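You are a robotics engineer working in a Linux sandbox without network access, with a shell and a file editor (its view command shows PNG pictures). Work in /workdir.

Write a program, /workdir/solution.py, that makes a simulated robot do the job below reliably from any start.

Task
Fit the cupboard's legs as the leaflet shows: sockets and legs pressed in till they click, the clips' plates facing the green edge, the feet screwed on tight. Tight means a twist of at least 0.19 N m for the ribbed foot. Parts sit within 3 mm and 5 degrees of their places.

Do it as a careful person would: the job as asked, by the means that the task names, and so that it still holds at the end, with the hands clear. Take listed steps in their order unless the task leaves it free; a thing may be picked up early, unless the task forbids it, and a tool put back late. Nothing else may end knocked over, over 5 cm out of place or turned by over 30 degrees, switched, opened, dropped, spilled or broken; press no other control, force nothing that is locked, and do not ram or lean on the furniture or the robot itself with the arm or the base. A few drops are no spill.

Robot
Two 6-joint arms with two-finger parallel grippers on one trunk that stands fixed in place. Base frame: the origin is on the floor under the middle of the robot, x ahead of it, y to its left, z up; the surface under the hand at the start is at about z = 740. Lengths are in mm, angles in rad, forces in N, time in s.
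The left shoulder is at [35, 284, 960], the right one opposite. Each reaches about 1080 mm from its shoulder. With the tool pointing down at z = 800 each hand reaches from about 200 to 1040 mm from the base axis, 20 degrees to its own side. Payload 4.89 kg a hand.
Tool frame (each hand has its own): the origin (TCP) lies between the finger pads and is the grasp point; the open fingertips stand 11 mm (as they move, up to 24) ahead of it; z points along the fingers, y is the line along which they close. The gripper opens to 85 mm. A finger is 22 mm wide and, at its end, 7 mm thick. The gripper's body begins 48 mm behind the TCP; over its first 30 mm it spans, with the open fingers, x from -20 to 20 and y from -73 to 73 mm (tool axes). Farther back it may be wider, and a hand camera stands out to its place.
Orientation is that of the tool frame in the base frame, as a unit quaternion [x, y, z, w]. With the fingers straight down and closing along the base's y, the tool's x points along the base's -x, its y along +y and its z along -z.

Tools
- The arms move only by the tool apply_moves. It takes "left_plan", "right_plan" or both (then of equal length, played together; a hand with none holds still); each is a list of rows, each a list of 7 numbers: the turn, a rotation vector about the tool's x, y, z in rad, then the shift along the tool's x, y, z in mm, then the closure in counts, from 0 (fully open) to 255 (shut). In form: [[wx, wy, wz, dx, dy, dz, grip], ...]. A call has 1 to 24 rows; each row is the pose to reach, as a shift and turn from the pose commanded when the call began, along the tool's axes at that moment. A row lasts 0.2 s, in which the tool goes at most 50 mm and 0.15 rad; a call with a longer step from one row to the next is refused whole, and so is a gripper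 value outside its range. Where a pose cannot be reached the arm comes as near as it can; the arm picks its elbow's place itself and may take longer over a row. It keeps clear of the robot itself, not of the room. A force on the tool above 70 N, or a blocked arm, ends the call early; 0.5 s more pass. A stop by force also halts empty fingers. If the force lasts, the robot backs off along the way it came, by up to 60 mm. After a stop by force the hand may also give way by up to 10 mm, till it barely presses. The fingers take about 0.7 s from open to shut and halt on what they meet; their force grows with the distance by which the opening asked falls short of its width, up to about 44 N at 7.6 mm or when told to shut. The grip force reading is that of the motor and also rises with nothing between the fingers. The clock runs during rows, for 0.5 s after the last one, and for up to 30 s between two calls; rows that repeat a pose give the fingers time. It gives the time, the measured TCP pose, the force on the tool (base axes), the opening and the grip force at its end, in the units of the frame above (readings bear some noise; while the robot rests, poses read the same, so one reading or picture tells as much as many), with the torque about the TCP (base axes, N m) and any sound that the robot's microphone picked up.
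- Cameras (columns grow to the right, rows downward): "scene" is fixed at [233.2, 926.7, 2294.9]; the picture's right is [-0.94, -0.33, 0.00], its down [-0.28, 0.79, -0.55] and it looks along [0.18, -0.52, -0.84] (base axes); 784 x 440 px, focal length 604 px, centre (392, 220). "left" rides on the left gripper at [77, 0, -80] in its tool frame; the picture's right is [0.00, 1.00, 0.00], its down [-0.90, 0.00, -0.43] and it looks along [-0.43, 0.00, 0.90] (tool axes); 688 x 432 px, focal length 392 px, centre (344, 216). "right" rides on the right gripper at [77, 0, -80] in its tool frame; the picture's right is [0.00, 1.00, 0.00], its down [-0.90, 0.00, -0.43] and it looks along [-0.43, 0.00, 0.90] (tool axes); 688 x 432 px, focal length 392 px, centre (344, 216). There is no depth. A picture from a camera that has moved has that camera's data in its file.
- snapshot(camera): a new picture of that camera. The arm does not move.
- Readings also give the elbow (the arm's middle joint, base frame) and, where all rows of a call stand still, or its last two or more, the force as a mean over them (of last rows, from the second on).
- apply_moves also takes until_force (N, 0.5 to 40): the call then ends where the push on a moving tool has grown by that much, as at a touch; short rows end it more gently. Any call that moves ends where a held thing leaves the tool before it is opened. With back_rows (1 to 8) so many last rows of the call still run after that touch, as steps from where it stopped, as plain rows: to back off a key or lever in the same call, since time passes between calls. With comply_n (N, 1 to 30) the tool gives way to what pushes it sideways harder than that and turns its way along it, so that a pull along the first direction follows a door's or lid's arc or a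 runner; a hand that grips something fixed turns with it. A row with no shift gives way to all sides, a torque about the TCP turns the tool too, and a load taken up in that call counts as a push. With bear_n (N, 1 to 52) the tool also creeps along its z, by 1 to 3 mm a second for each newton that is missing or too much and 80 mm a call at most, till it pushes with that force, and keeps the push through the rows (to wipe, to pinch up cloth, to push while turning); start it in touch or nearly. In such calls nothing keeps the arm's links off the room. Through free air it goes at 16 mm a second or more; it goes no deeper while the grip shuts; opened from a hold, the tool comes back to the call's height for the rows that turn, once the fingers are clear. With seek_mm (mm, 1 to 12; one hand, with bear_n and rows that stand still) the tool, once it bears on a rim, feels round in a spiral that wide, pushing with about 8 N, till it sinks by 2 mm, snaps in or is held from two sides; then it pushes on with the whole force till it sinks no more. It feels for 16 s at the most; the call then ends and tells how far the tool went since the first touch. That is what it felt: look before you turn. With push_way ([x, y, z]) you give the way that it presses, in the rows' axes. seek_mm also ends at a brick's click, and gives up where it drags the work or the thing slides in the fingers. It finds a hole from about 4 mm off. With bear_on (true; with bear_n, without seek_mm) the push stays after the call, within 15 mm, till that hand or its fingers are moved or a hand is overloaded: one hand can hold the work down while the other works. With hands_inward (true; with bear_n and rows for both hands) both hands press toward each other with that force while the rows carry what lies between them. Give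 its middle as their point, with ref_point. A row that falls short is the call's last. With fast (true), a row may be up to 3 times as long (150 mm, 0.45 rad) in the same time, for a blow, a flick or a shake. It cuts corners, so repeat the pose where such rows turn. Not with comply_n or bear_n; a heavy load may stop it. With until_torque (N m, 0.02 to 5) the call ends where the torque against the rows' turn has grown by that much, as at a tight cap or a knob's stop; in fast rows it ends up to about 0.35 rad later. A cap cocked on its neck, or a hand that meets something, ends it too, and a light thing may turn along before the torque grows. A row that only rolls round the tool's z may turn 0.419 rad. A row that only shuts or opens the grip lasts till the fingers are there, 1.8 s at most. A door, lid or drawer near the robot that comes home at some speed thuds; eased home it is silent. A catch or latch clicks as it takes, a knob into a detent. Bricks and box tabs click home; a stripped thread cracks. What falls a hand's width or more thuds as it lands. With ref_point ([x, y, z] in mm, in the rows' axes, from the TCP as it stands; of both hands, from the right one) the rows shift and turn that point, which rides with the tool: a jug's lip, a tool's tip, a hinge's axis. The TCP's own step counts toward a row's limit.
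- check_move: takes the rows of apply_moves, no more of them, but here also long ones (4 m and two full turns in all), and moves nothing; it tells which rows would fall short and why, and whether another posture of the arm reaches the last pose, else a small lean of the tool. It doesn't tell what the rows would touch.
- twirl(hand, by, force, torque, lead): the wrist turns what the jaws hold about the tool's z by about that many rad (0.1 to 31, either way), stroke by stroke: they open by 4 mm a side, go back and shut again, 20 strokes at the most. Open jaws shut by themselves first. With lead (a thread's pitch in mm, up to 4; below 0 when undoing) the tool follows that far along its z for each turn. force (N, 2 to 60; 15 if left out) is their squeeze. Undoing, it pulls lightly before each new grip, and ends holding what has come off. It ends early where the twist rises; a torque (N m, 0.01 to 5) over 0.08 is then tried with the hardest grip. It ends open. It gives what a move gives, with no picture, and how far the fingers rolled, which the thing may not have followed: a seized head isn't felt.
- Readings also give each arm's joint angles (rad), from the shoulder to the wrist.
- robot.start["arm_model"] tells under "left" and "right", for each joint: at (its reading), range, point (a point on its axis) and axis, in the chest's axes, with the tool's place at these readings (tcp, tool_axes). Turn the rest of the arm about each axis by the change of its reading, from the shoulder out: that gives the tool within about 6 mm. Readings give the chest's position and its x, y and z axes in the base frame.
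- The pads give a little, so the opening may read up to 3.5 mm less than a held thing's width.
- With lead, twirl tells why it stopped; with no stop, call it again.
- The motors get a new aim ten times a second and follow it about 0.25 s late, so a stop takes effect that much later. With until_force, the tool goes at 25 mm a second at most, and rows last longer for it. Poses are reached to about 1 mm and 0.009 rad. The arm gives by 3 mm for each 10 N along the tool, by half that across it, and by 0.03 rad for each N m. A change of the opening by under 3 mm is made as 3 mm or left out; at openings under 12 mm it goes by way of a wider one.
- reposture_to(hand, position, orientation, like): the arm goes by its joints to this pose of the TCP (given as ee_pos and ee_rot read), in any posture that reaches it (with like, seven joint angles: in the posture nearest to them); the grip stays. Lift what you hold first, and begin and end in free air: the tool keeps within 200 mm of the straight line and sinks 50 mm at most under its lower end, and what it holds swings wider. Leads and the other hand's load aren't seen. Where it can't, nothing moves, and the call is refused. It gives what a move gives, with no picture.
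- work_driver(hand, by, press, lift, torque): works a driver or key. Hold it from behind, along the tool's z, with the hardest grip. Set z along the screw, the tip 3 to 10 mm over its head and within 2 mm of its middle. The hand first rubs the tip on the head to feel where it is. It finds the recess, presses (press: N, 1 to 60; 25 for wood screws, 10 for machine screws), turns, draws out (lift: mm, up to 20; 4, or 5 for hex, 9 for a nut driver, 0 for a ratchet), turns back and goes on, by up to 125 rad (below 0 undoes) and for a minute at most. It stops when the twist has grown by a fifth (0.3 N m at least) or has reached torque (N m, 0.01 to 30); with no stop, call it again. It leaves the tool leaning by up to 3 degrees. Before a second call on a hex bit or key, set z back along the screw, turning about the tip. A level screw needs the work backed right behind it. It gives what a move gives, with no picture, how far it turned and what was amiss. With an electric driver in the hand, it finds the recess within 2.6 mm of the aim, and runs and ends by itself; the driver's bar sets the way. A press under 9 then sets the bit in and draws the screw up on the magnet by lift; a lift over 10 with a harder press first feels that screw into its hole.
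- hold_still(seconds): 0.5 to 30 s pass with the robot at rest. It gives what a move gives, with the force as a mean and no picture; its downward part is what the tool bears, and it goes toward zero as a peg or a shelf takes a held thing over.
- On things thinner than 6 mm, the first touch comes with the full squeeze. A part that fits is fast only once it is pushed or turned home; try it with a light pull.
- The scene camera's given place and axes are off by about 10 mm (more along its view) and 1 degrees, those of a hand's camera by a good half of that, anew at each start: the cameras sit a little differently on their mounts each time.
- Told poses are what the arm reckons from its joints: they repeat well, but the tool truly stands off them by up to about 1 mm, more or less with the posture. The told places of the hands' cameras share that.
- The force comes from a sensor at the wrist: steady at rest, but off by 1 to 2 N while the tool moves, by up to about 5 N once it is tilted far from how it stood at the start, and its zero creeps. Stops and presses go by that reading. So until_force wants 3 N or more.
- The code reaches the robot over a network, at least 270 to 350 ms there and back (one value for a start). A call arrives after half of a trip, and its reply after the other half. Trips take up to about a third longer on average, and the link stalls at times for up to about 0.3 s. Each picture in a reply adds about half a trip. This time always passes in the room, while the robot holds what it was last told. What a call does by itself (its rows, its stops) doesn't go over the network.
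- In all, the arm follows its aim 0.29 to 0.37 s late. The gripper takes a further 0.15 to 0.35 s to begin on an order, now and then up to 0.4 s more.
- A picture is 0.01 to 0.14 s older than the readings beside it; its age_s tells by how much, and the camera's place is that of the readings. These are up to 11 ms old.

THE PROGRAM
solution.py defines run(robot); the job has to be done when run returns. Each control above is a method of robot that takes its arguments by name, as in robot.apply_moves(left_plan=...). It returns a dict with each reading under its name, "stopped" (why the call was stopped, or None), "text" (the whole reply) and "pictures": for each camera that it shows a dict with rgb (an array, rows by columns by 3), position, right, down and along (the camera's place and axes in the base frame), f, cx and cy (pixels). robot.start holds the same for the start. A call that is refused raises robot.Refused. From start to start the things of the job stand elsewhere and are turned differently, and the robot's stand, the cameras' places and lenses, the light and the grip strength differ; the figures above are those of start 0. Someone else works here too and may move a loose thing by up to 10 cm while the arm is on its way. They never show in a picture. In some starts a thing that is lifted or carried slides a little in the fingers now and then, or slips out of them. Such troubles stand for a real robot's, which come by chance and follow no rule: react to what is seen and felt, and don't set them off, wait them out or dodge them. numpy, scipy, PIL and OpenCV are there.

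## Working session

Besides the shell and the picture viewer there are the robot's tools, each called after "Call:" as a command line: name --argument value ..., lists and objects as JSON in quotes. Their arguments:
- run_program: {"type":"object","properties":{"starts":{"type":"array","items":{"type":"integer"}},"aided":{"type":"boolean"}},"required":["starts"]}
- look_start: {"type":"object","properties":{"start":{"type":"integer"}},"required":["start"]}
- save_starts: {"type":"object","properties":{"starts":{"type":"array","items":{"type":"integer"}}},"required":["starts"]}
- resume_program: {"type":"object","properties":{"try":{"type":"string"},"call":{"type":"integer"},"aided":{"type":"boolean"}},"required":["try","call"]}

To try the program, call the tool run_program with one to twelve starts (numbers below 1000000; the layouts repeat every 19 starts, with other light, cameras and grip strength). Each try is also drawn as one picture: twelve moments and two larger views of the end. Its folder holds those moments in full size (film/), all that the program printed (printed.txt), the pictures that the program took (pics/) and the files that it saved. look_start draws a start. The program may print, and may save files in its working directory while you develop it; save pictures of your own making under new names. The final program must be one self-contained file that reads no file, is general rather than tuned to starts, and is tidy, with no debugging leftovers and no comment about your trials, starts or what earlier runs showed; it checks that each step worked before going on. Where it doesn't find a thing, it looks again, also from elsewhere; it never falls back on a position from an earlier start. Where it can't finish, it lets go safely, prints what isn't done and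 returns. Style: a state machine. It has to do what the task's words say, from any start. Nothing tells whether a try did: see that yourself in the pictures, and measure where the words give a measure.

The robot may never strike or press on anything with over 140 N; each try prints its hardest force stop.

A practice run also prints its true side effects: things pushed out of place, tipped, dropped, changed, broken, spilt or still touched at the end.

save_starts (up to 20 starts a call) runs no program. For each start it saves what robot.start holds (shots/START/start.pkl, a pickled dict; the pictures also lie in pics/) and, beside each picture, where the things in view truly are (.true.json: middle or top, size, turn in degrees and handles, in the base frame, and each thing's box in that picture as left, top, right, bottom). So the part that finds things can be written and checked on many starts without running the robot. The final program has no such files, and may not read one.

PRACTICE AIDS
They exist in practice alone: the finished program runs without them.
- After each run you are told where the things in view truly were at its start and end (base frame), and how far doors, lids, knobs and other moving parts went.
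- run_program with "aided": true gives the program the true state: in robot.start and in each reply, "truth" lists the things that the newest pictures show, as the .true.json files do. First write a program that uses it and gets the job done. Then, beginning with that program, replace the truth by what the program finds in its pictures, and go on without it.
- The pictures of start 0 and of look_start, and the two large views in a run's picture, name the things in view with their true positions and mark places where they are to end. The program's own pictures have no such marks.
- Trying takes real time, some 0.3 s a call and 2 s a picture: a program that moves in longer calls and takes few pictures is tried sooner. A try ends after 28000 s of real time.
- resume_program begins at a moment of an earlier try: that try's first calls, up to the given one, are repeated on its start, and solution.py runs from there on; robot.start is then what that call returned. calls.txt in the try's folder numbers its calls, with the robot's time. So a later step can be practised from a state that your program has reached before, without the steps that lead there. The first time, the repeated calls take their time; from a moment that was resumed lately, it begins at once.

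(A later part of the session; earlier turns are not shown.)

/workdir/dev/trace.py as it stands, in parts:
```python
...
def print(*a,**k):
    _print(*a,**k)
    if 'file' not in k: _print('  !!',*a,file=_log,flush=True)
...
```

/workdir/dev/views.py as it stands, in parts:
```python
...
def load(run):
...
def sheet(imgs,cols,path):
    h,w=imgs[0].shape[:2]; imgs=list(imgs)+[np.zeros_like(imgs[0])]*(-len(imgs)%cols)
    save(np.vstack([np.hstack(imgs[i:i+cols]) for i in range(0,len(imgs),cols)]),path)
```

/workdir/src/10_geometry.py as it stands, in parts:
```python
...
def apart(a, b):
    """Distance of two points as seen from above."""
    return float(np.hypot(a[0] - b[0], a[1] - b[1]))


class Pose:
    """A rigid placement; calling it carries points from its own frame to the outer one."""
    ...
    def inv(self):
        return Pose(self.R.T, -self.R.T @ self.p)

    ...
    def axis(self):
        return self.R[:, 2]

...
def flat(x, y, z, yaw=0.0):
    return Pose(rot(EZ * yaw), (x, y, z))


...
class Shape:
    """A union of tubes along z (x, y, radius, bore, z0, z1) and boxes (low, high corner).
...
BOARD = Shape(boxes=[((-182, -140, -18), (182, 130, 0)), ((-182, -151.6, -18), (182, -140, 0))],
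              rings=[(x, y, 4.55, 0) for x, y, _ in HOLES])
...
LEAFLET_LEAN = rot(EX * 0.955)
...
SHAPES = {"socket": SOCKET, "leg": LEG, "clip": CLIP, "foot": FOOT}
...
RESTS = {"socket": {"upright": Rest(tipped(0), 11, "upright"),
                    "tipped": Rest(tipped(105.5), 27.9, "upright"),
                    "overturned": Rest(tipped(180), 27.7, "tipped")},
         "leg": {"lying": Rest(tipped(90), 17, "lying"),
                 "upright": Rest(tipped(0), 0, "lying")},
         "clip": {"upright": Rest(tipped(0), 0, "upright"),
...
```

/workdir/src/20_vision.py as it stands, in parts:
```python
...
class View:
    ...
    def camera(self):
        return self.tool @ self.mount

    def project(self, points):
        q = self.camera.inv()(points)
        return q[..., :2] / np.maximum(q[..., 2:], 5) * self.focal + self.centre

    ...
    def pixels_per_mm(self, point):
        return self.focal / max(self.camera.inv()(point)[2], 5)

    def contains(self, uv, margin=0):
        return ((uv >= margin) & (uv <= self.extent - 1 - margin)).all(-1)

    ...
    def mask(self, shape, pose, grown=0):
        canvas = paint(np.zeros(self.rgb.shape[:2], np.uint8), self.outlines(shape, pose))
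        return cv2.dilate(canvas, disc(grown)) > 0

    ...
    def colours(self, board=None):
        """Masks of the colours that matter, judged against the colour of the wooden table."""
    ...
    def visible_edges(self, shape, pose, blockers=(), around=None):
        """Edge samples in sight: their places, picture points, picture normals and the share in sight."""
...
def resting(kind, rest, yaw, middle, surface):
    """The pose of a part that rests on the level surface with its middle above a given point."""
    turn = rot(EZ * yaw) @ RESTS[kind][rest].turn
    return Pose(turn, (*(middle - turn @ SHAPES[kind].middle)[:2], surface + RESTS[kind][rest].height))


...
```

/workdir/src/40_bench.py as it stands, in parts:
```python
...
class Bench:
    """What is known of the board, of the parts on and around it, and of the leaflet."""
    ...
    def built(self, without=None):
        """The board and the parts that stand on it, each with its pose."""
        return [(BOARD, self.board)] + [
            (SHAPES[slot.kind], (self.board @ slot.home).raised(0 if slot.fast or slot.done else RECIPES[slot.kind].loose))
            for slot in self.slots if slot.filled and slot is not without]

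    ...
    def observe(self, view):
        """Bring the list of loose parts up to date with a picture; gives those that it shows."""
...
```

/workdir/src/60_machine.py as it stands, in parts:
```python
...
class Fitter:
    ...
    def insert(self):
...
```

```bash
cd /workdir && cat src/60_machine.py
```

```text
# --------------------------------------------------------------------------- the state machine

class State(Enum):
    CALIBRATE = auto()      # learn the cameras' mounts and find the board and the leaflet
    SURVEY = auto()         # look the table over for loose parts
    CHOOSE = auto()         # pick the next part, arm and grasp
    APPROACH = auto()       # go near the part and measure it again
    GRASP = auto()
    CARRY = auto()          # bring the part over its slot, or over a place to put it down
    AIM = auto()            # measure the part in the hand against the slot
    INSERT = auto()
    PUT_DOWN = auto()
    CHECK = auto()          # see how the part sits and what it still needs
    PRESS = auto()
    TURN_CLIP = auto()
    SCREW = auto()
    TIGHTEN = auto()
    SEARCH = auto()         # look around the place where a part went missing
    FIND_BOARD = auto()
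    RECOVER = auto()
    INSPECT = auto()        # look at the finished work once more
    FINISH = auto()


SURVEY_SPOTS = ((600, 60), (560, 400), (880, 380), (880, 60))
CALIBRATION_VIEWS = ((330, 0, 0.15), (300, 1.2, -0.3), (300, -1.3, 0.15), (300, -2.3, -0.45))
RETRY_OFFSETS = (0, 2.0, -2.0, 0)   # along the camera's view, which is the least certain direction
STIFFNESS = 1.9             # of the arm, in N per mm
THREAD_PITCH = 3.0
TIGHT = 0.27                # N m; well over the 0.19 asked for, and short of the thread's hard stop
HARDEST_PRESS = 56.0
MOST_SETBACKS = 40
MOST_SURVEYS = 4


class Fitter:
    """Each state is a method that does one step, checks it and names the next state."""

    def __init__(self, robot):
        self.arms = [Arm(robot, side) for side in ("left", "right")]
        self.arm = self.arms[1]
        self.bench = Bench()
        self.way = self.held = self.goal = self.slot = self.seen = None
        self.last_place = None
        self.viewpoints = []
        self.setbacks = self.surveys = self.misses = self.stopovers = 0
        self.inspected = False

    def run(self):
        state = State.CALIBRATE
        while state is not State.FINISH:
            try:
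                state = getattr(self, state.name.lower())()
            except Setback as setback:
                print(f"{state.name.lower()}: {setback}")
                self.setbacks += 1
                state = State.RECOVER if self.setbacks < MOST_SETBACKS else State.FINISH
        self.finish()

    # ---- moving and looking

    @property
    def load(self):
        return None if self.held is None else self.held(self.way.part.shape.points)

    def go(self, goal, opening=None):
        """Take a free way to the goal, if need be by way of an upright pose in the open."""
        arm, space = self.arm, self.bench.space()
        route = space.route(arm, goal, self.load)
        if route is None and (detour := space.route(arm, arm.hub, self.load)):
            arm.follow(detour)
            route = space.route(arm, goal, self.load)
        if route is None:
            raise Setback(f"no free way for the {arm.side} arm")
        arm.follow(route, opening)

    def use(self, arm):
        """Work with this arm; the other one goes to its rest."""
        if arm is not self.arm:
            self.go(self.arm.rest_pose)
            self.arm = arm
        if arm.level:
            self.bench.board = flat(*self.bench.board.p[:2], arm.level, self.bench.board.yaw)

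    def look_at(self, target, distance, yaws=CIRCLE[::2], pitches=(0.3, 0, -0.25, -0.45)):
        """A picture of the target from a fresh side, or None if the arm can't get there."""
        route = best_viewpoint(self.bench.space(), self.arm, np.asarray(target, float), distance,
                               yaws, pitches, self.viewpoints, self.load)
        if route is None:
            return None
        self.arm.follow(route)
        view = self.arm.look()
        self.viewpoints.append(view.camera.p)
        return view

    def overview(self):
        """Pictures of this arm's half of the table."""
        self.arm.set_fingers(OPEN)
        yaws = CIRCLE[::2] if self.surveys else (0,)
        views = [self.look_at((x, self.arm.sign * y, TABLE_Z), 480, yaws, (0, -0.25)) for x, y in SURVEY_SPOTS]
        return [view for view in views if view]

    def holds_part(self):
        return self.held is not None and abs(self.arm.gap - self.way.width) < 5

    def let_go(self, height):
        self.arm.set_fingers(self.way.width + RELEASE)
        self.held = None
        self.arm.lift(height)

    def measure_held(self, view):
        """Find out how the part sits in the fingers; gives how far that differs from what was thought."""
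        if not self.holds_part():
            raise Setback(f"the {self.way.part.kind} has left the fingers")
        fit = fit_held(view, self.way.part.kind, self.held)
        if fit.score < 0.35:
            raise Setback(f"the {self.way.part.kind} is not seen in the fingers")
        before, self.held = self.load, view.tool.inv() @ fit.pose
        return np.linalg.norm(self.load - before, axis=1).max()

    # ---- states that find things

    def calibrate(self):
        bench = self.bench
        for arm in self.arms:
            if arm.level:
                continue
            self.use(arm)
            views = self.overview()
            board = bench.board or find_board(views, TABLE_Z + BOARD_THICKNESS)
            if board is None:
                self.surveys += 1
                raise Setback("the board is not in sight")
            bench.leaflet = bench.leaflet or find_leaflet(views, board)
            views += filter(None, [self.look_at(board.p, distance, [arm.sign * yaw], [pitch])
                                   for distance, yaw, pitch in CALIBRATION_VIEWS])
            result = calibrate_camera(views, board)
            if result is None:
                self.surveys += 1
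                raise Setback("the board's holes don't add up")
            arm.mount, bench.board = result
            arm.level = bench.board.p[2]
            bench.leaflet = find_leaflet(views, bench.board) or bench.leaflet
            for view in views:
                bench.observe(view)
        return State.CHOOSE

    def survey(self):
        self.surveys += 1
        if self.surveys > MOST_SURVEYS:
            print(f"no {self.bench.due()[0].kind} can be found or taken")
            return State.FINISH
        for arm in sorted(self.arms, key=lambda arm: arm is not self.arm):
            self.use(arm)
            for view in self.overview():
                self.bench.observe(view)
        return State.CHOOSE

    def search(self):
        kind = self.bench.due()[0].kind
        self.arm.set_fingers(OPEN)
        for distance in (300, 400, 400):
            view = self.look_at((*self.last_place[:2], self.bench.table), distance)
            if view:
                self.bench.observe(view)
            if sum(part.kind == kind for part in self.bench.loose) >= sum(not slot.filled for slot in self.bench.due()):
                break
        return State.CHOOSE

    def find_board(self):
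        bench = self.bench
        views = list(filter(None, [self.look_at(bench.board.p, 450) for _ in range(2)]))
        board = find_board(views, bench.board.p[2])
        if board is None:
            raise Setback("the board is not in sight")
        bench.board = board
        if not all([bench.track_board(view, corner) for view in views for corner in CORNERS]):
            raise Setback("the board can't be measured")
        return State.CARRY if self.held else State.CHOOSE

    # ---- states that fetch a part

    def choose(self):
        bench = self.bench
        due = bench.due()
        if not due:
            return State.FINISH if self.inspected else State.INSPECT
        self.slot = next((slot for slot in due if slot.filled), None)
        if self.slot:
            return State.CHECK
        parts = [part for part in bench.loose if part.kind == due[0].kind]
        ways = [way for part in parts for arm in self.arms if (way := direct_grasp(bench, arm, part))]
        self.way = min(ways, key=lambda way: way.cost + 0.7 * (way.arm is not self.arm) - way.part.score, default=None)
        for part in parts:
            self.way = self.way or stopover_grasp(bench, self.arms, self.arms, part)
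        return State.APPROACH if self.way else State.SURVEY

    def approach(self):
        bench, arm, wanted = self.bench, self.way.arm, self.way.part
        self.last_place = wanted.middle
        self.use(arm)
        view = self.look_at(wanted.middle, 240, pitches=(0, -0.25, -0.45))
        seen = [part for part in (bench.observe(view) if view else [])
                if part.kind == wanted.kind and apart(part.middle, wanted.middle) < 130]
        if not seen:
            bench.loose = [part for part in bench.loose if part is not wanted]
            raise Setback(f"a {wanted.kind} is not where it was")
        part = min(seen, key=lambda part: apart(part.middle, wanted.middle))
        bench.loose = [other for other in bench.loose if apart(other.middle, part.middle) > 33] + [part]
        self.way = direct_grasp(bench, arm, part) or stopover_grasp(bench, [arm], self.arms, part)
        if self.way is None:
            raise Setback(f"the {arm.side} arm can't take the {part.kind} as it lies")
        return State.GRASP

    def grasp(self):
        arm, way = self.arm, self.way
        self.go(way.standoff, way.opening)
        if arm.feel(way.tool, 8):
            arm.draw_back(way.standoff)
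            raise Setback(f"the fingers met something beside the {way.part.kind}")
        arm.set_fingers(0)
        if abs(arm.gap - way.width) > 3.5:
            arm.set_fingers(way.opening)
            arm.draw_back(way.standoff)
            raise Setback(f"the fingers did not close on the {way.part.kind}")
        self.bench.loose.remove(way.part)
        self.held, self.misses = way.held, 0
        arm.shift(way.tool.raised(30))
        return State.CARRY

    def carry(self):
        bench, way = self.bench, self.way
        if not self.holds_part():
            raise Setback(f"the {way.part.kind} has left the fingers")
        self.goal = best_slot(bench, way, self.held) if self.misses < len(RETRY_OFFSETS) else None
        if self.goal:
            self.go((bench.board @ self.goal.pose @ self.held.inv()).raised(RECIPES[way.part.kind].hover))
            return State.AIM
        self.goal = best_stopover(bench, self.arms, way, self.held) or best_stopover(bench, [], way, self.held)
        if self.goal is None:
            self.goal = Goal(None, way.part.pose, 0, way.part.rest)
        self.go((self.goal.pose @ self.held.inv()).raised(STOPOVER_HOVER))
        return State.PUT_DOWN

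    def put_down(self):
        goal = self.goal
        self.arm.feel((goal.pose @ self.held.inv()).raised(-8), 4)
        self.let_go(60)
        self.bench.loose.append(Part(self.way.part.kind, goal.rest, goal.pose, 2.0))
        self.stopovers += 1
        return State.CHOOSE if self.stopovers < MOST_SETBACKS else State.FINISH

    # ---- states that fit a part

    def aim(self):
        bench, part = self.bench, self.way.part
        view = self.arm.look()
        was = bench.board(self.goal.slot.corner)
        slid = self.measure_held(view)
        if not bench.track_board(view, self.goal.slot.corner, [(part.shape, view.tool @ self.held)]):
            return State.FIND_BOARD
        return State.CARRY if slid > 6 or apart(was, bench.board(self.goal.slot.corner)) > 6 else State.INSERT

    def insert(self):
        arm, self.slot = self.arm, self.goal.slot
        recipe = RECIPES[self.slot.kind]
        home = self.bench.board @ self.goal.pose @ self.held.inv()
        home = home.moved(unit(np.cross(home.R[:, 1], EZ)) * RETRY_OFFSETS[self.misses])
        arm.shift(home.raised(recipe.entry + 8))
        arm.clicked = False
        arm.feel(home.raised(-3 - recipe.push / STIFFNESS), recipe.push)
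        height = arm.pose.p[2] - home.p[2]
        if not self.holds_part():
            raise Setback(f"the {self.slot.kind} has left the fingers")
        if height > recipe.caught:
            print(f"the {self.slot.kind} stopped {height:.0f} mm short of its place")
            self.misses += 1
            arm.lift(recipe.hover - height)
            return State.CARRY
        self.slot.filled, self.slot.fast = True, arm.clicked and self.slot.kind != "foot"
        self.let_go(max(recipe.hover, 60))
        self.viewpoints = []
        return State.CHECK

    def work_pose(self, arm):
        """The upright tool pose from which the slot's part is pressed or turned, or None."""
        slot = self.slot
        height, opening = {"socket": (27.7, 30), "leg": (110, 0), "foot": (29, 56)}[slot.kind]
        point = self.bench.board(slot.home(EZ * (height + fingertip(opening))))
        return upright_tool(self.bench.space(without=slot), arm, point, opening, RECIPES[slot.kind].loose + 25)

    def check(self):
        bench, slot = self.bench, self.slot
        shape, place = SHAPES[slot.kind], bench.board(slot.home.p)
        self.last_place = place
        yaws = CIRCLE[::2]
        if slot.kind == "clip":
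            yaws = bench.board.yaw + np.pi / 2 + np.linspace(-1, 1, 7)
        elif not slot.fast:
            able = [arm for arm in self.arms if self.work_pose(arm)]
            if not able:
                raise Setback(f"no arm can get over the {slot.kind}")
            self.use(self.arm if self.arm in able else able[0])
        for _ in range(3):
            view = self.look_at(place + EZ * shape.middle[2], 230, yaws, (0.3, 0, -0.15))
            if view is None:
                self.use(self.arms[self.arm is self.arms[0]])
                continue
            if not bench.track_board(view, slot.corner):
                return State.FIND_BOARD
            self.seen = bench.measure_slot(view, slot)
            if self.seen:
                break
        else:
            slot.empty()
            raise Setback(f"the {slot.kind} is not in its place")
        offset, height = np.linalg.norm(self.seen.p[:2]), self.seen.p[2]
        slot.efforts += 1
        if slot.efforts > 8:
            print(f"a {slot.kind} does not go home")
            return State.FINISH
        if slot.kind == "clip" and abs(self.seen.yaw) > np.radians(2.5):
            return State.TURN_CLIP
        if slot.kind in ("socket", "leg") and not slot.fast:
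            return State.PRESS
        if slot.kind == "foot" and not slot.fast:
            return State.SCREW if height > 2.5 else State.TIGHTEN
        if offset > 2.5 or abs(height) > 2.5:
            raise Setback(f"the {slot.kind} seems to sit {np.linalg.norm(self.seen.p):.1f} mm off")
        slot.done, self.viewpoints, self.surveys = True, [], 0
        return State.CHOOSE

    def press(self):
        arm, slot = self.arm, self.slot
        home = self.work_pose(arm)
        self.go(home.raised(RECIPES[slot.kind].loose + 22))
        arm.set_fingers(30 if slot.kind == "socket" else 0)
        arm.clicked, unloaded = False, arm.force[2]
        if not arm.feel(home.raised(-6), 5):
            raise Setback(f"the fingers did not meet the {slot.kind}")
        touch, push = arm.aim, 0
        for _ in range(16):
            stopped = arm.play([arm.aim.raised(-5 if push < 35 else -3)] * 3)
            push = arm.force[2] - unloaded
            if stopped or arm.clicked or push > HARDEST_PRESS:
                break
        slot.fast = arm.clicked
        arm.draw_back(touch.raised(30))
        arm.set_fingers(OPEN)
        return State.CHECK

    def turn_clip(self):
        bench, slot = self.bench, self.slot
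        clip = Part("clip", "upright", bench.board @ slot.home @ self.seen)
        way = next(iter(grasps(bench, self.arms, clip, slot)), None)
        if way is None:
            raise Setback("the clip can't be reached")
        self.use(way.arm)
        self.arm.set_fingers(way.opening)
        self.go(way.tool.raised(RECIPES["clip"].hover))
        if self.arm.feel(way.tool, 8):
            raise Setback("the fingers met something beside the clip")
        self.arm.set_fingers(0)
        self.arm.shift(bench.board @ slot.home @ Pose(p=self.seen.p) @ way.held.inv())
        self.arm.set_fingers(way.opening)
        self.arm.lift(RECIPES["clip"].hover)
        return State.CHECK

    def around_foot(self):
        """Bring the open fingers around the foot's flange; gives that pose."""
        tool = self.work_pose(self.arm).raised(self.seen.p[2])
        self.arm.set_fingers(72)
        self.go(tool.raised(25))
        if self.arm.feel(tool, 8):
            raise Setback("the fingers met something beside the foot")
        return tool

    def screw(self):
        tool = self.around_foot()
        for _ in range(3):
            if self.arm.twirl(12, THREAD_PITCH):
                break
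        self.arm.roll_to(tool.raised(25))
        return State.CHECK

    def tighten(self):
        arm = self.arm
        self.around_foot()
        untwisted = arm.twist
        arm.set_fingers(0)
        for _ in range(30):
            twist = arm.twist - untwisted
            if twist > TIGHT:
                self.slot.fast = True
                break
            arm.play([arm.aim @ Pose(rot(EZ * (0.12 if twist < TIGHT - 0.1 else 0.05)))] * 3)
        arm.set_fingers(72)
        arm.lift(30)
        return State.CHECK

    # ---- states that put things right and end the job

    def recover(self):
        arm = self.arm
        if not all(arm.level for arm in self.arms):
            return State.CALIBRATE
        if self.holds_part():
            self.misses += 1
            arm.lift(30)
            return State.CARRY
        if self.held:
            self.last_place, self.held = arm.pose.p, None
        arm.set_fingers(max(arm.gap, 50))
        arm.lift(60)
        return State.SEARCH if self.bench.due() and self.last_place is not None else State.CHOOSE

    def inspect(self):
        self.inspected = True
        for slot in self.bench.slots:
            if slot.kind == "clip":
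                slot.done, slot.efforts = False, 0
        return State.CHOOSE

    def finish(self):
        try:
            if self.holds_part():
                self.arm.feel(self.arm.aim.raised(-80), 4)
                self.let_go(60)
            self.go(self.arm.rest_pose)
        except Setback as setback:
            print(f"finish: {setback}")
        left = [slot.kind for slot in self.bench.slots if not slot.done]
        print("not done: " + ", ".join(left) if left else "all parts are fitted")


def run(robot):
    Fitter(robot).run()
```

```bash
cd /workdir && cat dev/trace.py dev/build.sh dev/ed.py dev/views.py dev/testplan.py dev/stopcal.py dev/testfind.py dev/data.py; ls; ls runs* tries* 2>/dev/null | head -50
```

```text
# ---- development tracing
import pickle, time
np.set_printoptions(precision=1,suppress=True,linewidth=200)
_log=open('trace.txt','w'); _pics=[]
def T(*a): print(*a,file=_log,flush=True)
def _p(p): return f'{p.p} yaw {np.degrees(p.yaw):.1f} ax {p.axis*100}'
_print=print
def print(*a,**k):
    _print(*a,**k)
    if 'file' not in k: _print('  !!',*a,file=_log,flush=True)
_F=[None]; _state=['']
def _wrap(name):
    f=getattr(Fitter,name)
    def g(self):
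        _F[0]=self; _state[0]=name; t=time.process_time(); T(f'[{self.arm.reading["time_s"]:.0f}s #{_n[0]}] {name.upper()} {self.arm.side}')
        r=f(self)
        if name=='choose' and r is State.APPROACH: w=self.way; T('    ',w.part.kind,w.part.rest,w.part.middle,w.arm.side,'lean %.0f open %.0f cost %.1f'%(np.degrees(lean(w.tool)),w.opening,w.cost),'cpu %.1f'%(time.process_time()-t))
        if name in('calibrate','survey','search'): T('    ',[(p.kind,p.rest[0],p.middle.round()[:2].tolist(),round(p.score,2)) for p in self.bench.loose], _p(self.bench.board), self.bench.leaflet and _p(self.bench.leaflet))
        return r
    setattr(Fitter,name,g)
for _s in State: _wrap(_s.name.lower())
_n=[0]; _call=Arm.call
def call(self,control,**a):
    r=_call(self,control,**a); _n[0]+=1
    h=[l for l in r['text'].split('\n') if l.startswith(('heard','stopped','fingers rolled')) or 'reach' in l]
    st=_F[0]
    if h or 'until_force' in a or abs(self.force).max()>6 or _state[0]=='tighten' and abs(self.twist)>.12: T('      ',control,self.pose.p,'F',self.force,'tw',self.twist,'gap',self.gap,[x[:90] for x in h if 'changed by as much' not in x])
    return r
Arm.call=call
def look(self):
    r=self.robot.snapshot(camera=self.side); _n[0]+=1
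    view=View(r['pictures'][self.side],told_camera(r['pictures'][self.side])@self.told_mount.inv(),self.mount,self.gap)
    miss=self.aim.inv()@view.tool
    self.aim=self.aim@Pose(rot(0.5*rotvec(miss.R)),0.5*miss.p)
    b=_F[0].bench; view.n=len(_pics)
    _pics.append(dict(pic={k:(cv2.imencode('.png',v,[cv2.IMWRITE_PNG_COMPRESSION,1])[1] if k=='rgb' else v) for k,v in r['pictures'][self.side].items()},tool=(view.tool.R,view.tool.p),mount=(self.mount.R,self.mount.p),gap=self.gap,truth=r.get('truth'),side=self.side,
        board=b.board and (b.board.R,b.board.p),held=_F[0].held and (_F[0].held.R,_F[0].held.p),slots=[(s.filled,s.fast,s.done) for s in b.slots]))
    T('       look',view.n,'miss',miss.p); _last[0]=r.get('truth')
    return view
_last=[None]
Arm.look=look
def _truth(c):
    if not _last[0]: return ''
    t=min(_last[0],key=lambda t:np.linalg.norm(np.array(t['centre'])-c)); return f" | truth {t['name']} {t['centre']} yaw {t['yaw']} tilt {t['tilt']}"
_fh=fit_held; _fp=fit_part; _slid=[0]
def fit_part(*a,**k): _slid[0]=_fp(*a,**k); return _slid[0]
def fit_held(view,kind,held):
    f=_fh(view,kind,held); kind+=''; d=(view.tool@held).inv()@f.pose; c=f.pose(SHAPES[kind].middle)
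    T('       held',kind,'shift',view.tool.R.T@(c-(view.tool@held)(SHAPES[kind].middle)),'turn',np.degrees(rotvec(d.R)),'score %.2f'%f.score,'SWUNG' if f is _slid[0] else 'firm (%.2f)'%_slid[0].score,c,_truth(c)); return f
_tb=Bench.track_board
def track_board(self,view,corner,blockers=()):
    w=self.board; ok=_tb(self,view,corner,blockers); T('       board',ok,self.board(corner)-w(corner),'%.2f'%np.degrees(self.board.yaw-w.yaw)); return ok
Bench.track_board=track_board
_ms=Bench.measure_slot
def measure_slot(self,view,slot):
    r=_ms(self,view,slot); T('       slot',slot.kind,slot.corner[:2],r and _p(r),_truth(self.board(slot.home(SHAPES[slot.kind].middle)))); return r
Bench.measure_slot=measure_slot
_run=run
def run(robot):
    try: _run(robot)
    finally: pickle.dump(_pics,open('views.pkl','wb'))
#!/bin/bash
# build.sh extra-files... : library + extras -> solution.py ; library alone -> dev/core.py
cd /workdir
cat src/[1-8]*.py > dev/core.py
cat dev/core.py "$@" > solution.py
python3 -c "import ast;ast.parse(open('solution.py').read())"
def sub(path,a,b):
    path={'g':'src/10_geometry.py','v':'src/20_vision.py','a':'src/30_arm.py','b':'src/40_bench.py','p':'src/50_plan.py','m':'src/60_machine.py','t':'dev/trace.py'}.get(path,path)
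    path='/workdir/'+path
    s=open(path).read(); assert s.count(a)==1,(path,s.count(a),a); open(path,'w').write(s.replace(a,b))
import sys,pickle,glob
sys.path.insert(0,'/workdir/dev')
from core import *
np.set_printoptions(precision=2,suppress=True,linewidth=200)
def load(run):
    d=glob.glob(f'/workdir/runs/{run}*')[0]
    out=[]
    for p in pickle.load(open(d+'/views.pkl','rb')):
        pic=dict(p['pic']); pic['rgb']=cv2.imdecode(pic['rgb'],1)
        v=View(pic,Pose(*p['tool']),Pose(*p['mount']),p['gap']); v.info=p
        v.board=p['board'] and Pose(*p['board']); v.held=p['held'] and Pose(*p['held']); v.truth=p['truth']
        out.append(v)
    return out
def save(img,path): cv2.imwrite(path,np.ascontiguousarray(img[...,::-1]))
def draw(view,things,img=None,scale=1,colour=(255,0,0),blockers=()):
    img=cv2.resize(view.rgb,None,fx=scale,fy=scale,interpolation=cv2.INTER_CUBIC) if img is None else img
    for shape,pose in things:
        _,uv,_,_=view.visible_edges(shape,pose,blockers)
        for u,w in (uv+0.5)*scale-0.5: cv2.circle(img,(int(round(u)),int(round(w))),0 if scale<3 else 1,colour,-1)
    return img
def sheet(imgs,cols,path):
    h,w=imgs[0].shape[:2]; imgs=list(imgs)+[np.zeros_like(imgs[0])]*(-len(imgs)%cols)
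    save(np.vstack([np.hstack(imgs[i:i+cols]) for i in range(0,len(imgs),cols)]),path)
from data import *
import json,time
class R: pass
def load(s):
    r=R(); r.start=pickle.load(open(f'/workdir/shots/{s}/start.pkl','rb'))
    arms=[Arm(r,x) for x in ('left','right')]
    b=Bench(); T={}
    for c in ['scene','left','right']:
        for t in json.load(open(f'/workdir/shots/{s}/pics/000_{c}.true.json'))['things']: T[t['name']]=t
    t=T['cupboard base']; b.board=flat(*t['centre'][:2],758,np.radians(t['yaw']))@Pose(p=EY*10.5)
    if 'leaflet' in T:
        t=T['leaflet']; b.leaflet=flat(*t['centre'][:2],740,np.radians(t['yaw']))@Pose(LEAFLET_LEAN,(0,-97,0))
    else: b.leaflet=flat(b.board.p[0]+255,b.board.p[1],740,-np.pi/2)@Pose(LEAFLET_LEAN)
    for k,c,y in truth(s):
        rest=list(RESTS[k])[0]; b.loose.append(Part(k,rest,resting(k,rest,y,c,740)))
    return arms,b
if __name__=='__main__':
  for s in map(int,sys.argv[1:]):
    arms,b=load(s); out=[]; t0=time.time(); cur=arms[0]
    while b.due():
        kind=b.due()[0].kind; parts=[p for p in b.loose if p.kind==kind]
        if not parts:
            for x in b.due(): x.filled=x.done=x.fast=True
            out.append('none'); continue
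        G=[g for p in parts for a in arms if (g:=direct_grasp(b,a,p))]
        if G:
            g=min(G,key=lambda g:g.cost+(g.arm is not cur)*.7); goal=best_slot(b,g,g.held); cur=g.arm
            out.append(f'{kind[0]}{g.arm.side[0].upper()}{np.degrees(lean(g.tool)):.0f}/{g.cost:.1f}')
            goal.slot.filled=goal.slot.done=goal.slot.fast=True; b.loose.remove(g.part)
        else:
            p=parts[0]; gs=grasps(b,arms,p); goal=None
            for g in gs[:40:8]:
                goal=best_stopover(b,arms,g,g.held)
                if goal: break
            if goal: out.append(f'STAGE {kind}'); p.pose=goal.pose
            else: out.append(f'FAIL {kind} {p.middle.round()} {len(gs)}'); b.loose.remove(p)
    print(s,'%.0fs'%(time.time()-t0),' '.join(out),flush=True)

def run(robot):
    f=Fitter(robot)
    try: f.calibrate()
    except Setback as e: print(e)
    finally: pickle.dump(_pics,open('views.pkl','wb'))
from data import *
import time
from PIL import Image
tiles=[]; E={k:[] for k in SHAPES}; tt=0; n=0
def tile(v,c,parts,txt):
    im=v.rgb.copy()
    for p in parts:
        for u in v.visible_edges(p.shape,p.pose)[1]: im[int(round(u[1])),int(round(u[0]))]=(0,255,0)
    u=v.project(c); k=220/(130*v.pixels_per_mm(c))
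    im=cv2.warpAffine(im,np.array([[k,0,110-k*u[0]],[0,k,110-k*u[1]]]),(220,220)); cv2.putText(im,txt,(2,12),0,.4,(255,0,0),1); tiles.append(im)
for s,side,b,V in sets():
    T=truth(s)
    for i,v in enumerate(V):
        if v.tag in('grip','hand') or v.camera.axis[2]>-.7: continue
        t=time.time(); P=Finder(v,b,[],lambda p:300<p[0]<1100 and abs(p[1])<700).parts(); tt+=time.time()-t; n+=1
        for p in P:
            k,c,yaw=min(T,key=lambda t:apart(t[1],p.middle)); d=apart(c,p.middle)
            py=heading(p.pose.axis) if p.kind=='leg' else p.pose.yaw
            dy=0 if k=='foot' else np.degrees(wrap(py-yaw,np.pi/2 if k=='socket' else 2*np.pi))
            if k!=p.kind or d>4 or abs(dy)>4: tile(v,p.middle,[p],f'{s}{side[0]}{i} {p.kind} {d:.0f} {dy:.0f} s{p.score:.2f}')
            else: E[k].append((d,abs(dy),p.score))
        for k,c,yaw in T:
            ps=resting(k,list(RESTS[k])[0],yaw,c,740)
            if v.camera.inv()(c)[2]>60 and v.visible_edges(SHAPES[k],ps)[3]>.95 and not any(apart(c,p.middle)<20 for p in P): tile(v,c,[],f'{s}{side[0]}{i} MISS {k}')
for k,e in E.items(): print(k,len(e),np.percentile(e,[2,50,95],axis=0).round(2).T.tolist())
print(len(tiles),'bad; time/view',tt/n)
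tiles=tiles[:40]; tiles+=[np.zeros((220,220,3),np.uint8)]*(-len(tiles)%8)
Image.fromarray(np.vstack([np.hstack(tiles[i:i+8]) for i in range(0,len(tiles),8)])).save('/workdir/tmp/m.png')
import sys; sys.path.insert(0,'/workdir/dev')
from core import *
import pickle
NAMES={'leg socket':'socket','grey leg':'leg','orange plinth clip':'clip','ribbed foot':'foot'}
def truth(start):
    import json
    T={}
    for c in ['scene','left','right']:
        for t in json.load(open(f'/workdir/shots/{start%19}/pics/000_{c}.true.json'))['things']:
            if t['name'] in NAMES: T[tuple(t['centre'])]=(NAMES[t['name']],np.array(t['centre']),np.radians(t['yaw']))
    return list(T.values())
def sets():
    for s in (4,8,18,1):
        L=pickle.load(open(f'/workdir/runs/006_start{s}/log.pkl','rb'))
        for side in ('left','right'):
            E=[e for e in L if e['side']==side]; V=[View(e['pic'],MOUNT,e['gap']) for e in E]
            b=find_board(V[:1],758); m,b=calibrate_camera([V[0]]+[v for v,e in zip(V,E) if e['tag']=='cal'],b)
            for v,e in zip(V,E): v.mount=m; v.tag=e['tag']; v.gap=e['gap']
            yield s,side,b,V
    for s,f,sel in ((10,'005_start10',range(4,9)),(3,'004_start3',range(0,9))):
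        E=[e for e in pickle.load(open(f'/workdir/runs/{f}/log.pkl','rb'))]
        V=[View(e['pic'],MOUNT,e['read'][e['side']+'_finger_gap']) for e in E]
        b=find_board([V[sel[0]]],758); m,b=calibrate_camera([V[i] for i in sel],b)
        for v,e in zip(V,E): v.mount=m; v.tag=e['tag']; v.gap=e['read'][e['side']+'_finger_gap']
        yield s,'left',b,[v for v,e in zip(V,E) if e['side']=='left' and e['tag']!='sm']
dev
pics
runs
shots
solution.py
src
start0
tmp
runs:
002_start18
003_start3
004_start3
005_start10
006_start1
006_start12
006_start18
006_start4
006_start8
007_start0
008_start0
009_start0
010_start19
011_start19
012_start19
013_start19
014_start19
015_start19
017_start19
018_start19
019_start19
020_start20
020_start21
020_start22
020_start23
```

```bash
cd /workdir && bash dev/build.sh dev/trace.py && cd dev && time python3 testplan.py 0 1 2 3 2>&1 | tail; python3 - <<'E'
import sys; sys.path.insert(0,'/workdir/dev')
from views import *
V=load('020_start20')
print(len(V)); 
for t in V[20].truth: print(t)
print(V[20].info.keys())
E
```

```text
0 8s sL0/-0.1 sL0/0.2 sL0/0.2 sR0/0.4 lR45/2.8 lR40/3.2 lL40/3.1 STAGE leg lL40/3.1 cL40/6.3 cR40/5.8 fR0/-0.7 fR0/-0.6 fR0/-0.5 fL0/-0.2
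1 9s sL0/0.1 sL0/0.2 sL0/0.4 sR0/0.6 lR45/2.8 lL40/2.6 lL40/3.9 STAGE leg lL45/2.9 cR40/6.6 cL40/7.3 fL0/-0.9 fL0/-0.6 fL0/-0.6 fL0/-0.2
2 8s sL0/0.2 sL0/0.5 sR0/0.1 sR0/0.5 lR40/3.4 lL40/3.3 lR42/4.2 STAGE leg lR40/3.1 cR40/5.3 cR40/7.0 fR0/-1.1 fR0/-0.8 fR0/-0.8 fL14/-0.4
3 9s sL0/0.1 sL0/0.1 sL0/0.2 sR0/0.4 lR40/2.8 lR40/3.2 lL45/3.2 STAGE leg lL45/2.9 cL40/5.4 cL40/5.4 fL0/-0.8 fL0/-0.6 fR0/-0.7 fR0/-0.3
126
{'name': 'cupboard base', 'centre': [631.0, 50.0, 749.0], 'size': [364.0, 282.0, 18.0], 'yaw': -90.0, 'tilt': 0, 'foot_top_z': [740.0, 758.0]}
{'name': 'orange plinth clip', 'centre': [759.0, 289.0, 750.0], 'size': [48.0, 55.0, 20.0], 'yaw': 133.0, 'tilt': 0, 'foot_top_z': [740.0, 760.0]}
{'name': 'orange plinth clip', 'centre': [821.0, -125.0, 750.0], 'size': [48.0, 55.0, 20.0], 'yaw': 144.0, 'tilt': 0, 'foot_top_z': [740.0, 760.0]}
{'name': 'leg socket', 'centre': [581.0, 349.0, 759.0], 'size': [56.0, 56.0, 39.0], 'yaw': 39.0, 'tilt': 0, 'foot_top_z': [740.0, 779.0]}
{'name': 'grey leg', 'centre': [770.0, 389.0, 757.0], 'size': [34.0, 34.0, 110.0], 'yaw': -167.0, 'tilt': 90, 'foot_top_z': [740.0, 774.0]}
{'name': 'ribbed foot', 'centre': [666.0, 293.0, 763.0], 'size': [56.0, 56.0, 46.0], 'yaw': -91.0, 'tilt': 0, 'foot_top_z': [740.0, 786.0]}
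{'name': 'leg socket', 'centre': [440.0, -267.0, 759.0], 'size': [56.0, 56.0, 39.0], 'yaw': -174.0, 'tilt': 0, 'foot_top_z': [740.0, 779.0]}
{'name': 'grey leg', 'centre': [912.0, -235.0, 757.0], 'size': [34.0, 34.0, 110.0], 'yaw': 75.0, 'tilt': 90, 'foot_top_z': [740.0, 774.0]}
{'name': 'leg socket', 'centre': [493.0, 296.0, 759.0], 'size': [56.0, 56.0, 39.0], 'yaw': -87.0, 'tilt': 0, 'foot_top_z': [740.0, 779.0]}
{'name': 'grey leg', 'centre': [830.0, 239.0, 757.0], 'size': [34.0, 34.0, 110.0], 'yaw': -96.0, 'tilt': 90, 'foot_top_z': [740.0, 774.0]}
{'name': 'ribbed foot', 'centre': [595.0, 458.0, 763.0], 'size': [56.0, 56.0, 46.0], 'yaw': -169.0, 'tilt': 0, 'foot_top_z': [740.0, 786.0]}
{'name': 'leg socket', 'centre': [789.0, -211.0, 759.0], 'size': [56.0, 56.0, 39.0], 'yaw': 171.0, 'tilt': 0, 'foot_top_z': [740.0, 779.0]}
{'name': 'grey leg', 'centre': [651.0, -282.0, 757.0], 'size': [34.0, 34.0, 110.0], 'yaw': -109.0, 'tilt': 90, 'foot_top_z': [740.0, 774.0]}
{'name': 'leaflet', 'centre': [1009.0, 77.0, 873.0], 'size': [420.0, 193.0, 265.0], 'yaw': -101.0, 'tilt': 0, 'foot_top_z': [740.0, 1005.0]}
dict_keys(['pic', 'tool', 'mount', 'gap', 'truth', 'side', 'board', 'held', 'slots'])
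real	0m35.603s
user	0m35.257s
sys	0m0.375s
```

```bash
cd /workdir && for r in 020_start20 020_start21 020_start22 020_start23 019_start19; do ls runs/$r; tail -5 runs/$r/trace.txt; done; free -m; df -h /workdir | tail -1
```

```text
calls.txt
film
film.png
pics
printed.txt
solution.py
trace.txt
views.pkl
[1130s #426] SURVEY right
  !! no clip can be found or taken
     [('foot', 'u', [596.0, 457.0], 1.85), ('foot', 'u', [546.0, -246.0], 1.75), ('foot', 'u', [667.0, 293.0], 1.83), ('foot', 'u', [435.0, -83.0], 1.84)] [641.2  50.3 758. ] yaw -90.1 ax [  0.   0. 100.] [918. 100. 740.] yaw -101.6 ax [-80.   16.4  57.8]
[1130s #426] FINISH right
  !! not done: clip, foot, foot, foot, foot
calls.txt
film
film.png
pics
printed.txt
solution.py
trace.txt
views.pkl
[32s #17] CALIBRATE left
  !! calibrate: no free way for the left arm
[32s #17] FINISH left
  !! finish: no free way for the left arm
  !! not done: socket, socket, socket, socket, leg, leg, leg, leg, clip, clip, foot, foot, foot, foot
calls.txt
film
film.png
pics
printed.txt
solution.py
trace.txt
views.pkl
[1118s #429] APPROACH right
       look 120 miss [ 0.5 -0.  -0.3]
  !! a leg is not where it was
[1127s #432] FINISH right
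  !! not done: leg, clip, clip, foot, foot, foot, foot
calls.txt
film
film.png
pics
printed.txt
solution.py
trace.txt
views.pkl
       board True [ 0.6 -0.2  0. ] 0.05
       slot clip [130. -80.] [-0.2  0.9 -1. ] yaw -0.0 ax [ -0.1  -0.2 100. ]  | truth orange plinth clip [605.0, -131.0, 796.0] yaw -90.0 tilt 0
[1310s #391] CHOOSE left
[1310s #391] FINISH left
  !! all parts are fitted
calls.txt
film
film.png
pics
printed.txt
solution.py
trace.txt
views.pkl
       board True [-0.  -0.3  0. ] 0.01
       slot clip [130. -80.] [-0.1  0.4 -0.1] yaw -0.1 ax [  0.3  -0.1 100. ]  | truth orange plinth clip [580.0, -199.0, 796.0] yaw -91.0 tilt 0
[1471s #507] CHOOSE right
[1471s #507] FINISH right
  !! all parts are fitted
               total        used        free      shared  buff/cache   available
Mem:            3984         537        3349          13         320        3447
Swap:              0           0           0
/dev/vda        252G  2.5G   79G   3% /
```

```bash
cd /workdir && cat > dev/evalfind.py <<'E'
"""evalfind.py run [first last]: Finder against the truth on the saved views of a run."""
from views import *
import time
NAMES={'leg socket':'socket','grey leg':'leg','orange plinth clip':'clip','ribbed foot':'foot'}
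def bench_of(v,V):
    b=Bench(); b.board=v.board
    for s,(f,fa,d) in zip(b.slots,v.info['slots']): s.filled,s.fast,s.done=f,fa,d
    for w in V:
        for t in w.truth or []:
            if t['name']=='leaflet': b.leaflet=flat(*t['centre'][:2],740,np.radians(t['yaw']))@Pose(LEAFLET_LEAN,(0,-97,0)); return b
    return b
def tile(v,c,parts,txt):
    im=v.rgb.copy()
    for p in parts:
        for u in v.visible_edges(p.shape,p.pose)[1]: im[int(round(u[1])),int(round(u[0]))]=(0,255,0)
    u=v.project(c); k=200/(140*v.pixels_per_mm(c))
    im=cv2.warpAffine(im,np.array([[k,0,100-k*u[0]],[0,k,100-k*u[1]]]),(200,200))
    for i,t in enumerate(txt.split('|')): cv2.putText(im,t,(2,12+12*i),0,.4,(255,0,0),1)
    return im
if __name__=='__main__':
  tiles=[]; S={k:[] for k in SHAPES}; tt=n=0
  for run in sys.argv[1:]:
    V=load(run)
    final={v.info['side']:v.mount for v in V}; first=next(v.board for v in V if v.board)
    for i,v in enumerate(V):
        if v.held or not v.truth or v.camera.axis[2]>-.7: continue
        if i<16: v.mount=final[v.info['side']]; v.board=V[16].board
        b=bench_of(v,V); t=time.process_time(); P=b.observe(v); tt+=time.process_time()-t; n+=1
        T=[t for t in v.truth if t['name'] in NAMES]
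        for p in P:
            t=min(T,key=lambda t:apart(t['centre'],p.middle),default=None); d=apart(t['centre'],p.middle) if t else 99
            odd=t and abs(t['tilt']-90*(p.kind=='leg'))>3 and not(p.kind=='clip' and t['tilt']>177)
            if not t or NAMES[t['name']]!=p.kind or d>5 or p.fallen or odd: tiles.append(tile(v,p.middle,[p],f"{run[-2:]}.{i} {p.kind} {p.rest}|d{d:.0f} s{p.score:.2f} t{t and t['tilt']}"))
            else: S[p.kind].append((d,p.score,p.detail))
        for t in T:
            c=np.array(t['centre']); k=NAMES[t['name']]
            if any(apart(c,b.board(s.corner))<15 and s.filled for s in b.slots): continue
            ps=resting(k,list(RESTS[k])[0],np.radians(t['yaw']),c,t['foot_top_z'][0])
            if v.camera.inv()(c)[2]>60 and v.visible_edges(SHAPES[k],ps,b.built()[1:])[3]>.95 and not any(apart(c,p.middle)<20 for p in P): tiles.append(tile(v,c,[],f"{run[-2:]}.{i} MISS {k} t{t['tilt']}"))
  for k,e in S.items():
    e=np.array(e)
    if len(e): print(k,len(e),'err',np.percentile(e[:,0],[50,95]),'score',np.percentile(e[:,1],[1,5,50]),'close',np.percentile(e[e[:,2]>1.3,1],[0,5,50]) if (e[:,2]>1.3).any() else '')
  print(len(tiles),'odd; time/view %.2f'%(tt/n))
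  if tiles: sheet(tiles[:48],8,f'/workdir/tmp/m{sys.argv[1][-2:]}.png')
E
cd dev && export OMP_NUM_THREADS=1 OPENBLAS_NUM_THREADS=1 && (timeout 560 python3 evalfind.py 020_start20 > ../tmp/e1.txt 2>&1 & timeout 560 python3 evalfind.py 020_start22 > ../tmp/e2.txt 2>&1; wait); cat ../tmp/e1.txt ../tmp/e2.txt
```

```text
socket 23 err [0.98 1.61] score [1.51 1.55 1.7 ] close [1.5  1.53 1.62]
leg 30 err [1.46 3.11] score [1.32 1.35 1.55] close [1.3  1.33 1.47]
clip 27 err [0.97 1.56] score [1.47 1.52 1.72] close [1.58 1.61 1.73]
foot 74 err [0.93 1.66] score [1.56 1.66 1.75] close [1.72 1.72 1.78]
58 odd; time/view 2.97
socket 18 err [0.83 1.88] score [1.54 1.57 1.75] close [1.58 1.59 1.67]
leg 60 err [1.29 1.91] score [1.24 1.34 1.54] close [1.22 1.35 1.5 ]
clip 32 err [1.   2.86] score [1.34 1.51 1.73] close [1.73 1.73 1.8 ]
foot 19 err [1.04 1.49] score [1.73 1.75 1.82] close [1.73 1.73 1.73]
5 odd; time/view 3.41
```

View /workdir/tmp/m20.png

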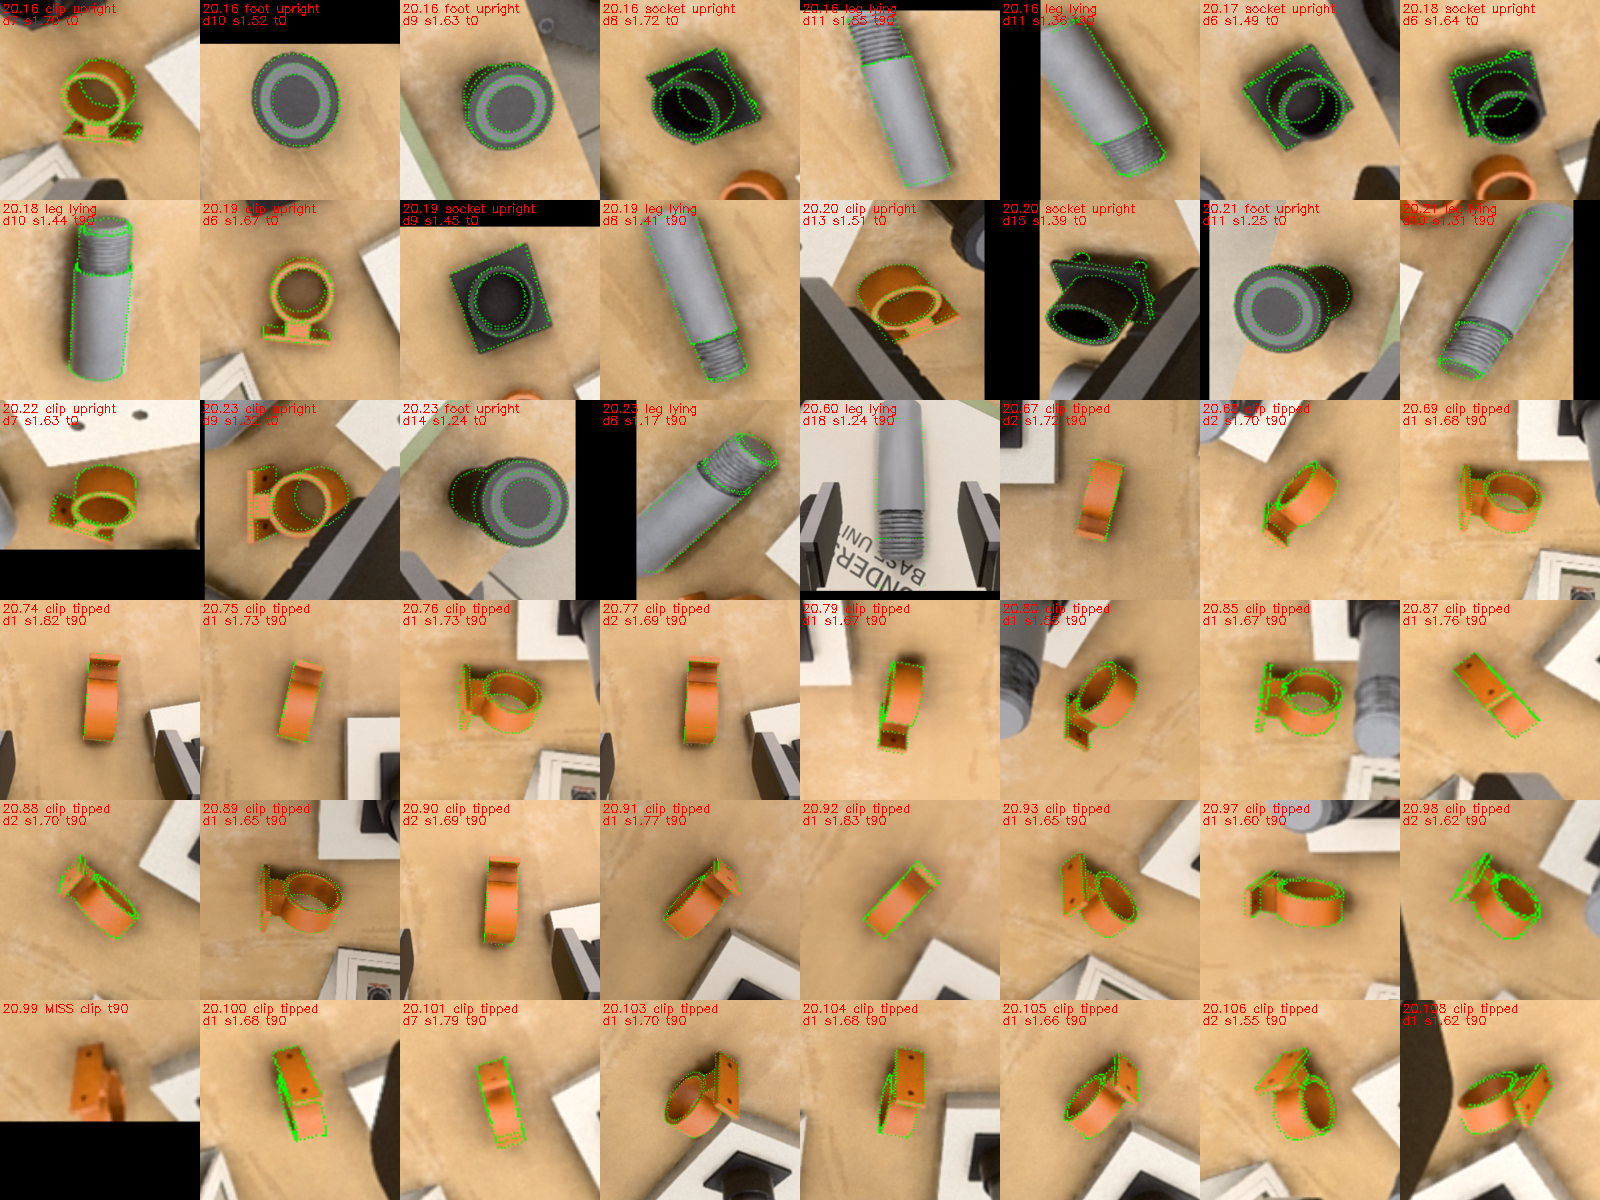

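View /workdir/tmp/m22.png

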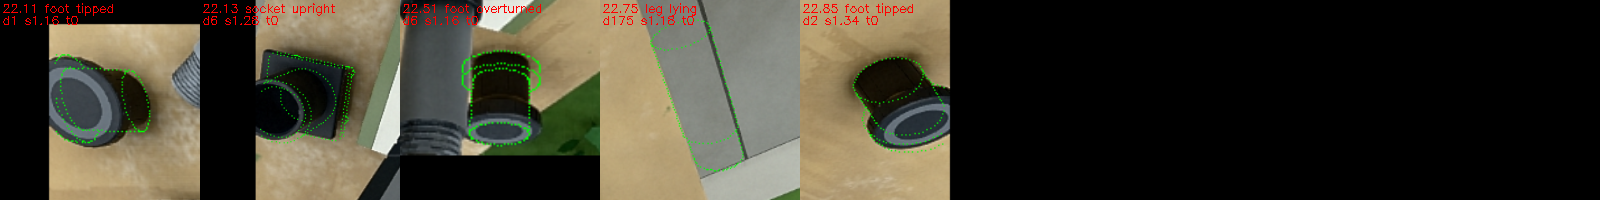

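```bash
cd /workdir/dev && cat > /tmp/c.py <<'E'
from views import *
for run in ('019','020_start20','020_start22','020_start23'):
    V=load(run); n=0
    for i,v in enumerate(V):
        if i<24 or v.held or not v.truth: continue
        L=[t for t in v.truth if t['name']=='grey leg' and t['tilt']==90 and v.contains(v.project(np.array(t['centre'])),40)]
        bm=v.mask(BOARD,v.board)&~v.mask(v.fingers,v.tool,4)
        if not L or bm.sum()<5000: continue
        im=v.smooth+8; B=np.median(im[bm],0); t=L[0]
        lm=v.mask(Shape(tubes=[(0,0,12,0,10,70)]),resting('leg','lying',np.radians(t['yaw']),np.array(t['centre']),t['foot_top_z'][0]))
        rel=im[lm]/B; bl=np.log(rel[:,2]/rel[:,0]); bb=np.log((im[bm]/B)[:,2]/(im[bm]/B)[:,0]); sh=v.colours(v.board)['shade']
        n+=1
        if n%3==1 or t['foot_top_z'][0]>750: print(run,i,v.info['side'],t['foot_top_z'][0],B.round(),'leg blue',np.percentile(bl,[5,50,95]).round(2),'g',np.percentile(rel[:,1],[5,50,95]).round(2),'board blue',np.percentile(bb,[10,70]).round(2),'shade leg',np.percentile(sh[lm],[50,95]).round(2),'board',np.median(sh[bm]).round(2))
E
PYTHONPATH=. python3 /tmp/c.py
```

```text
Traceback (most recent call last):
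  File "/tmp/c.py", line 1, in <module>
    from views import *
  File "/workdir/dev/views.py", line 3, in <module>
    from core import *
  File "/workdir/dev/core.py", line 13, in <module>
    import cv2
ModuleNotFoundError: No module named 'cv2'
```

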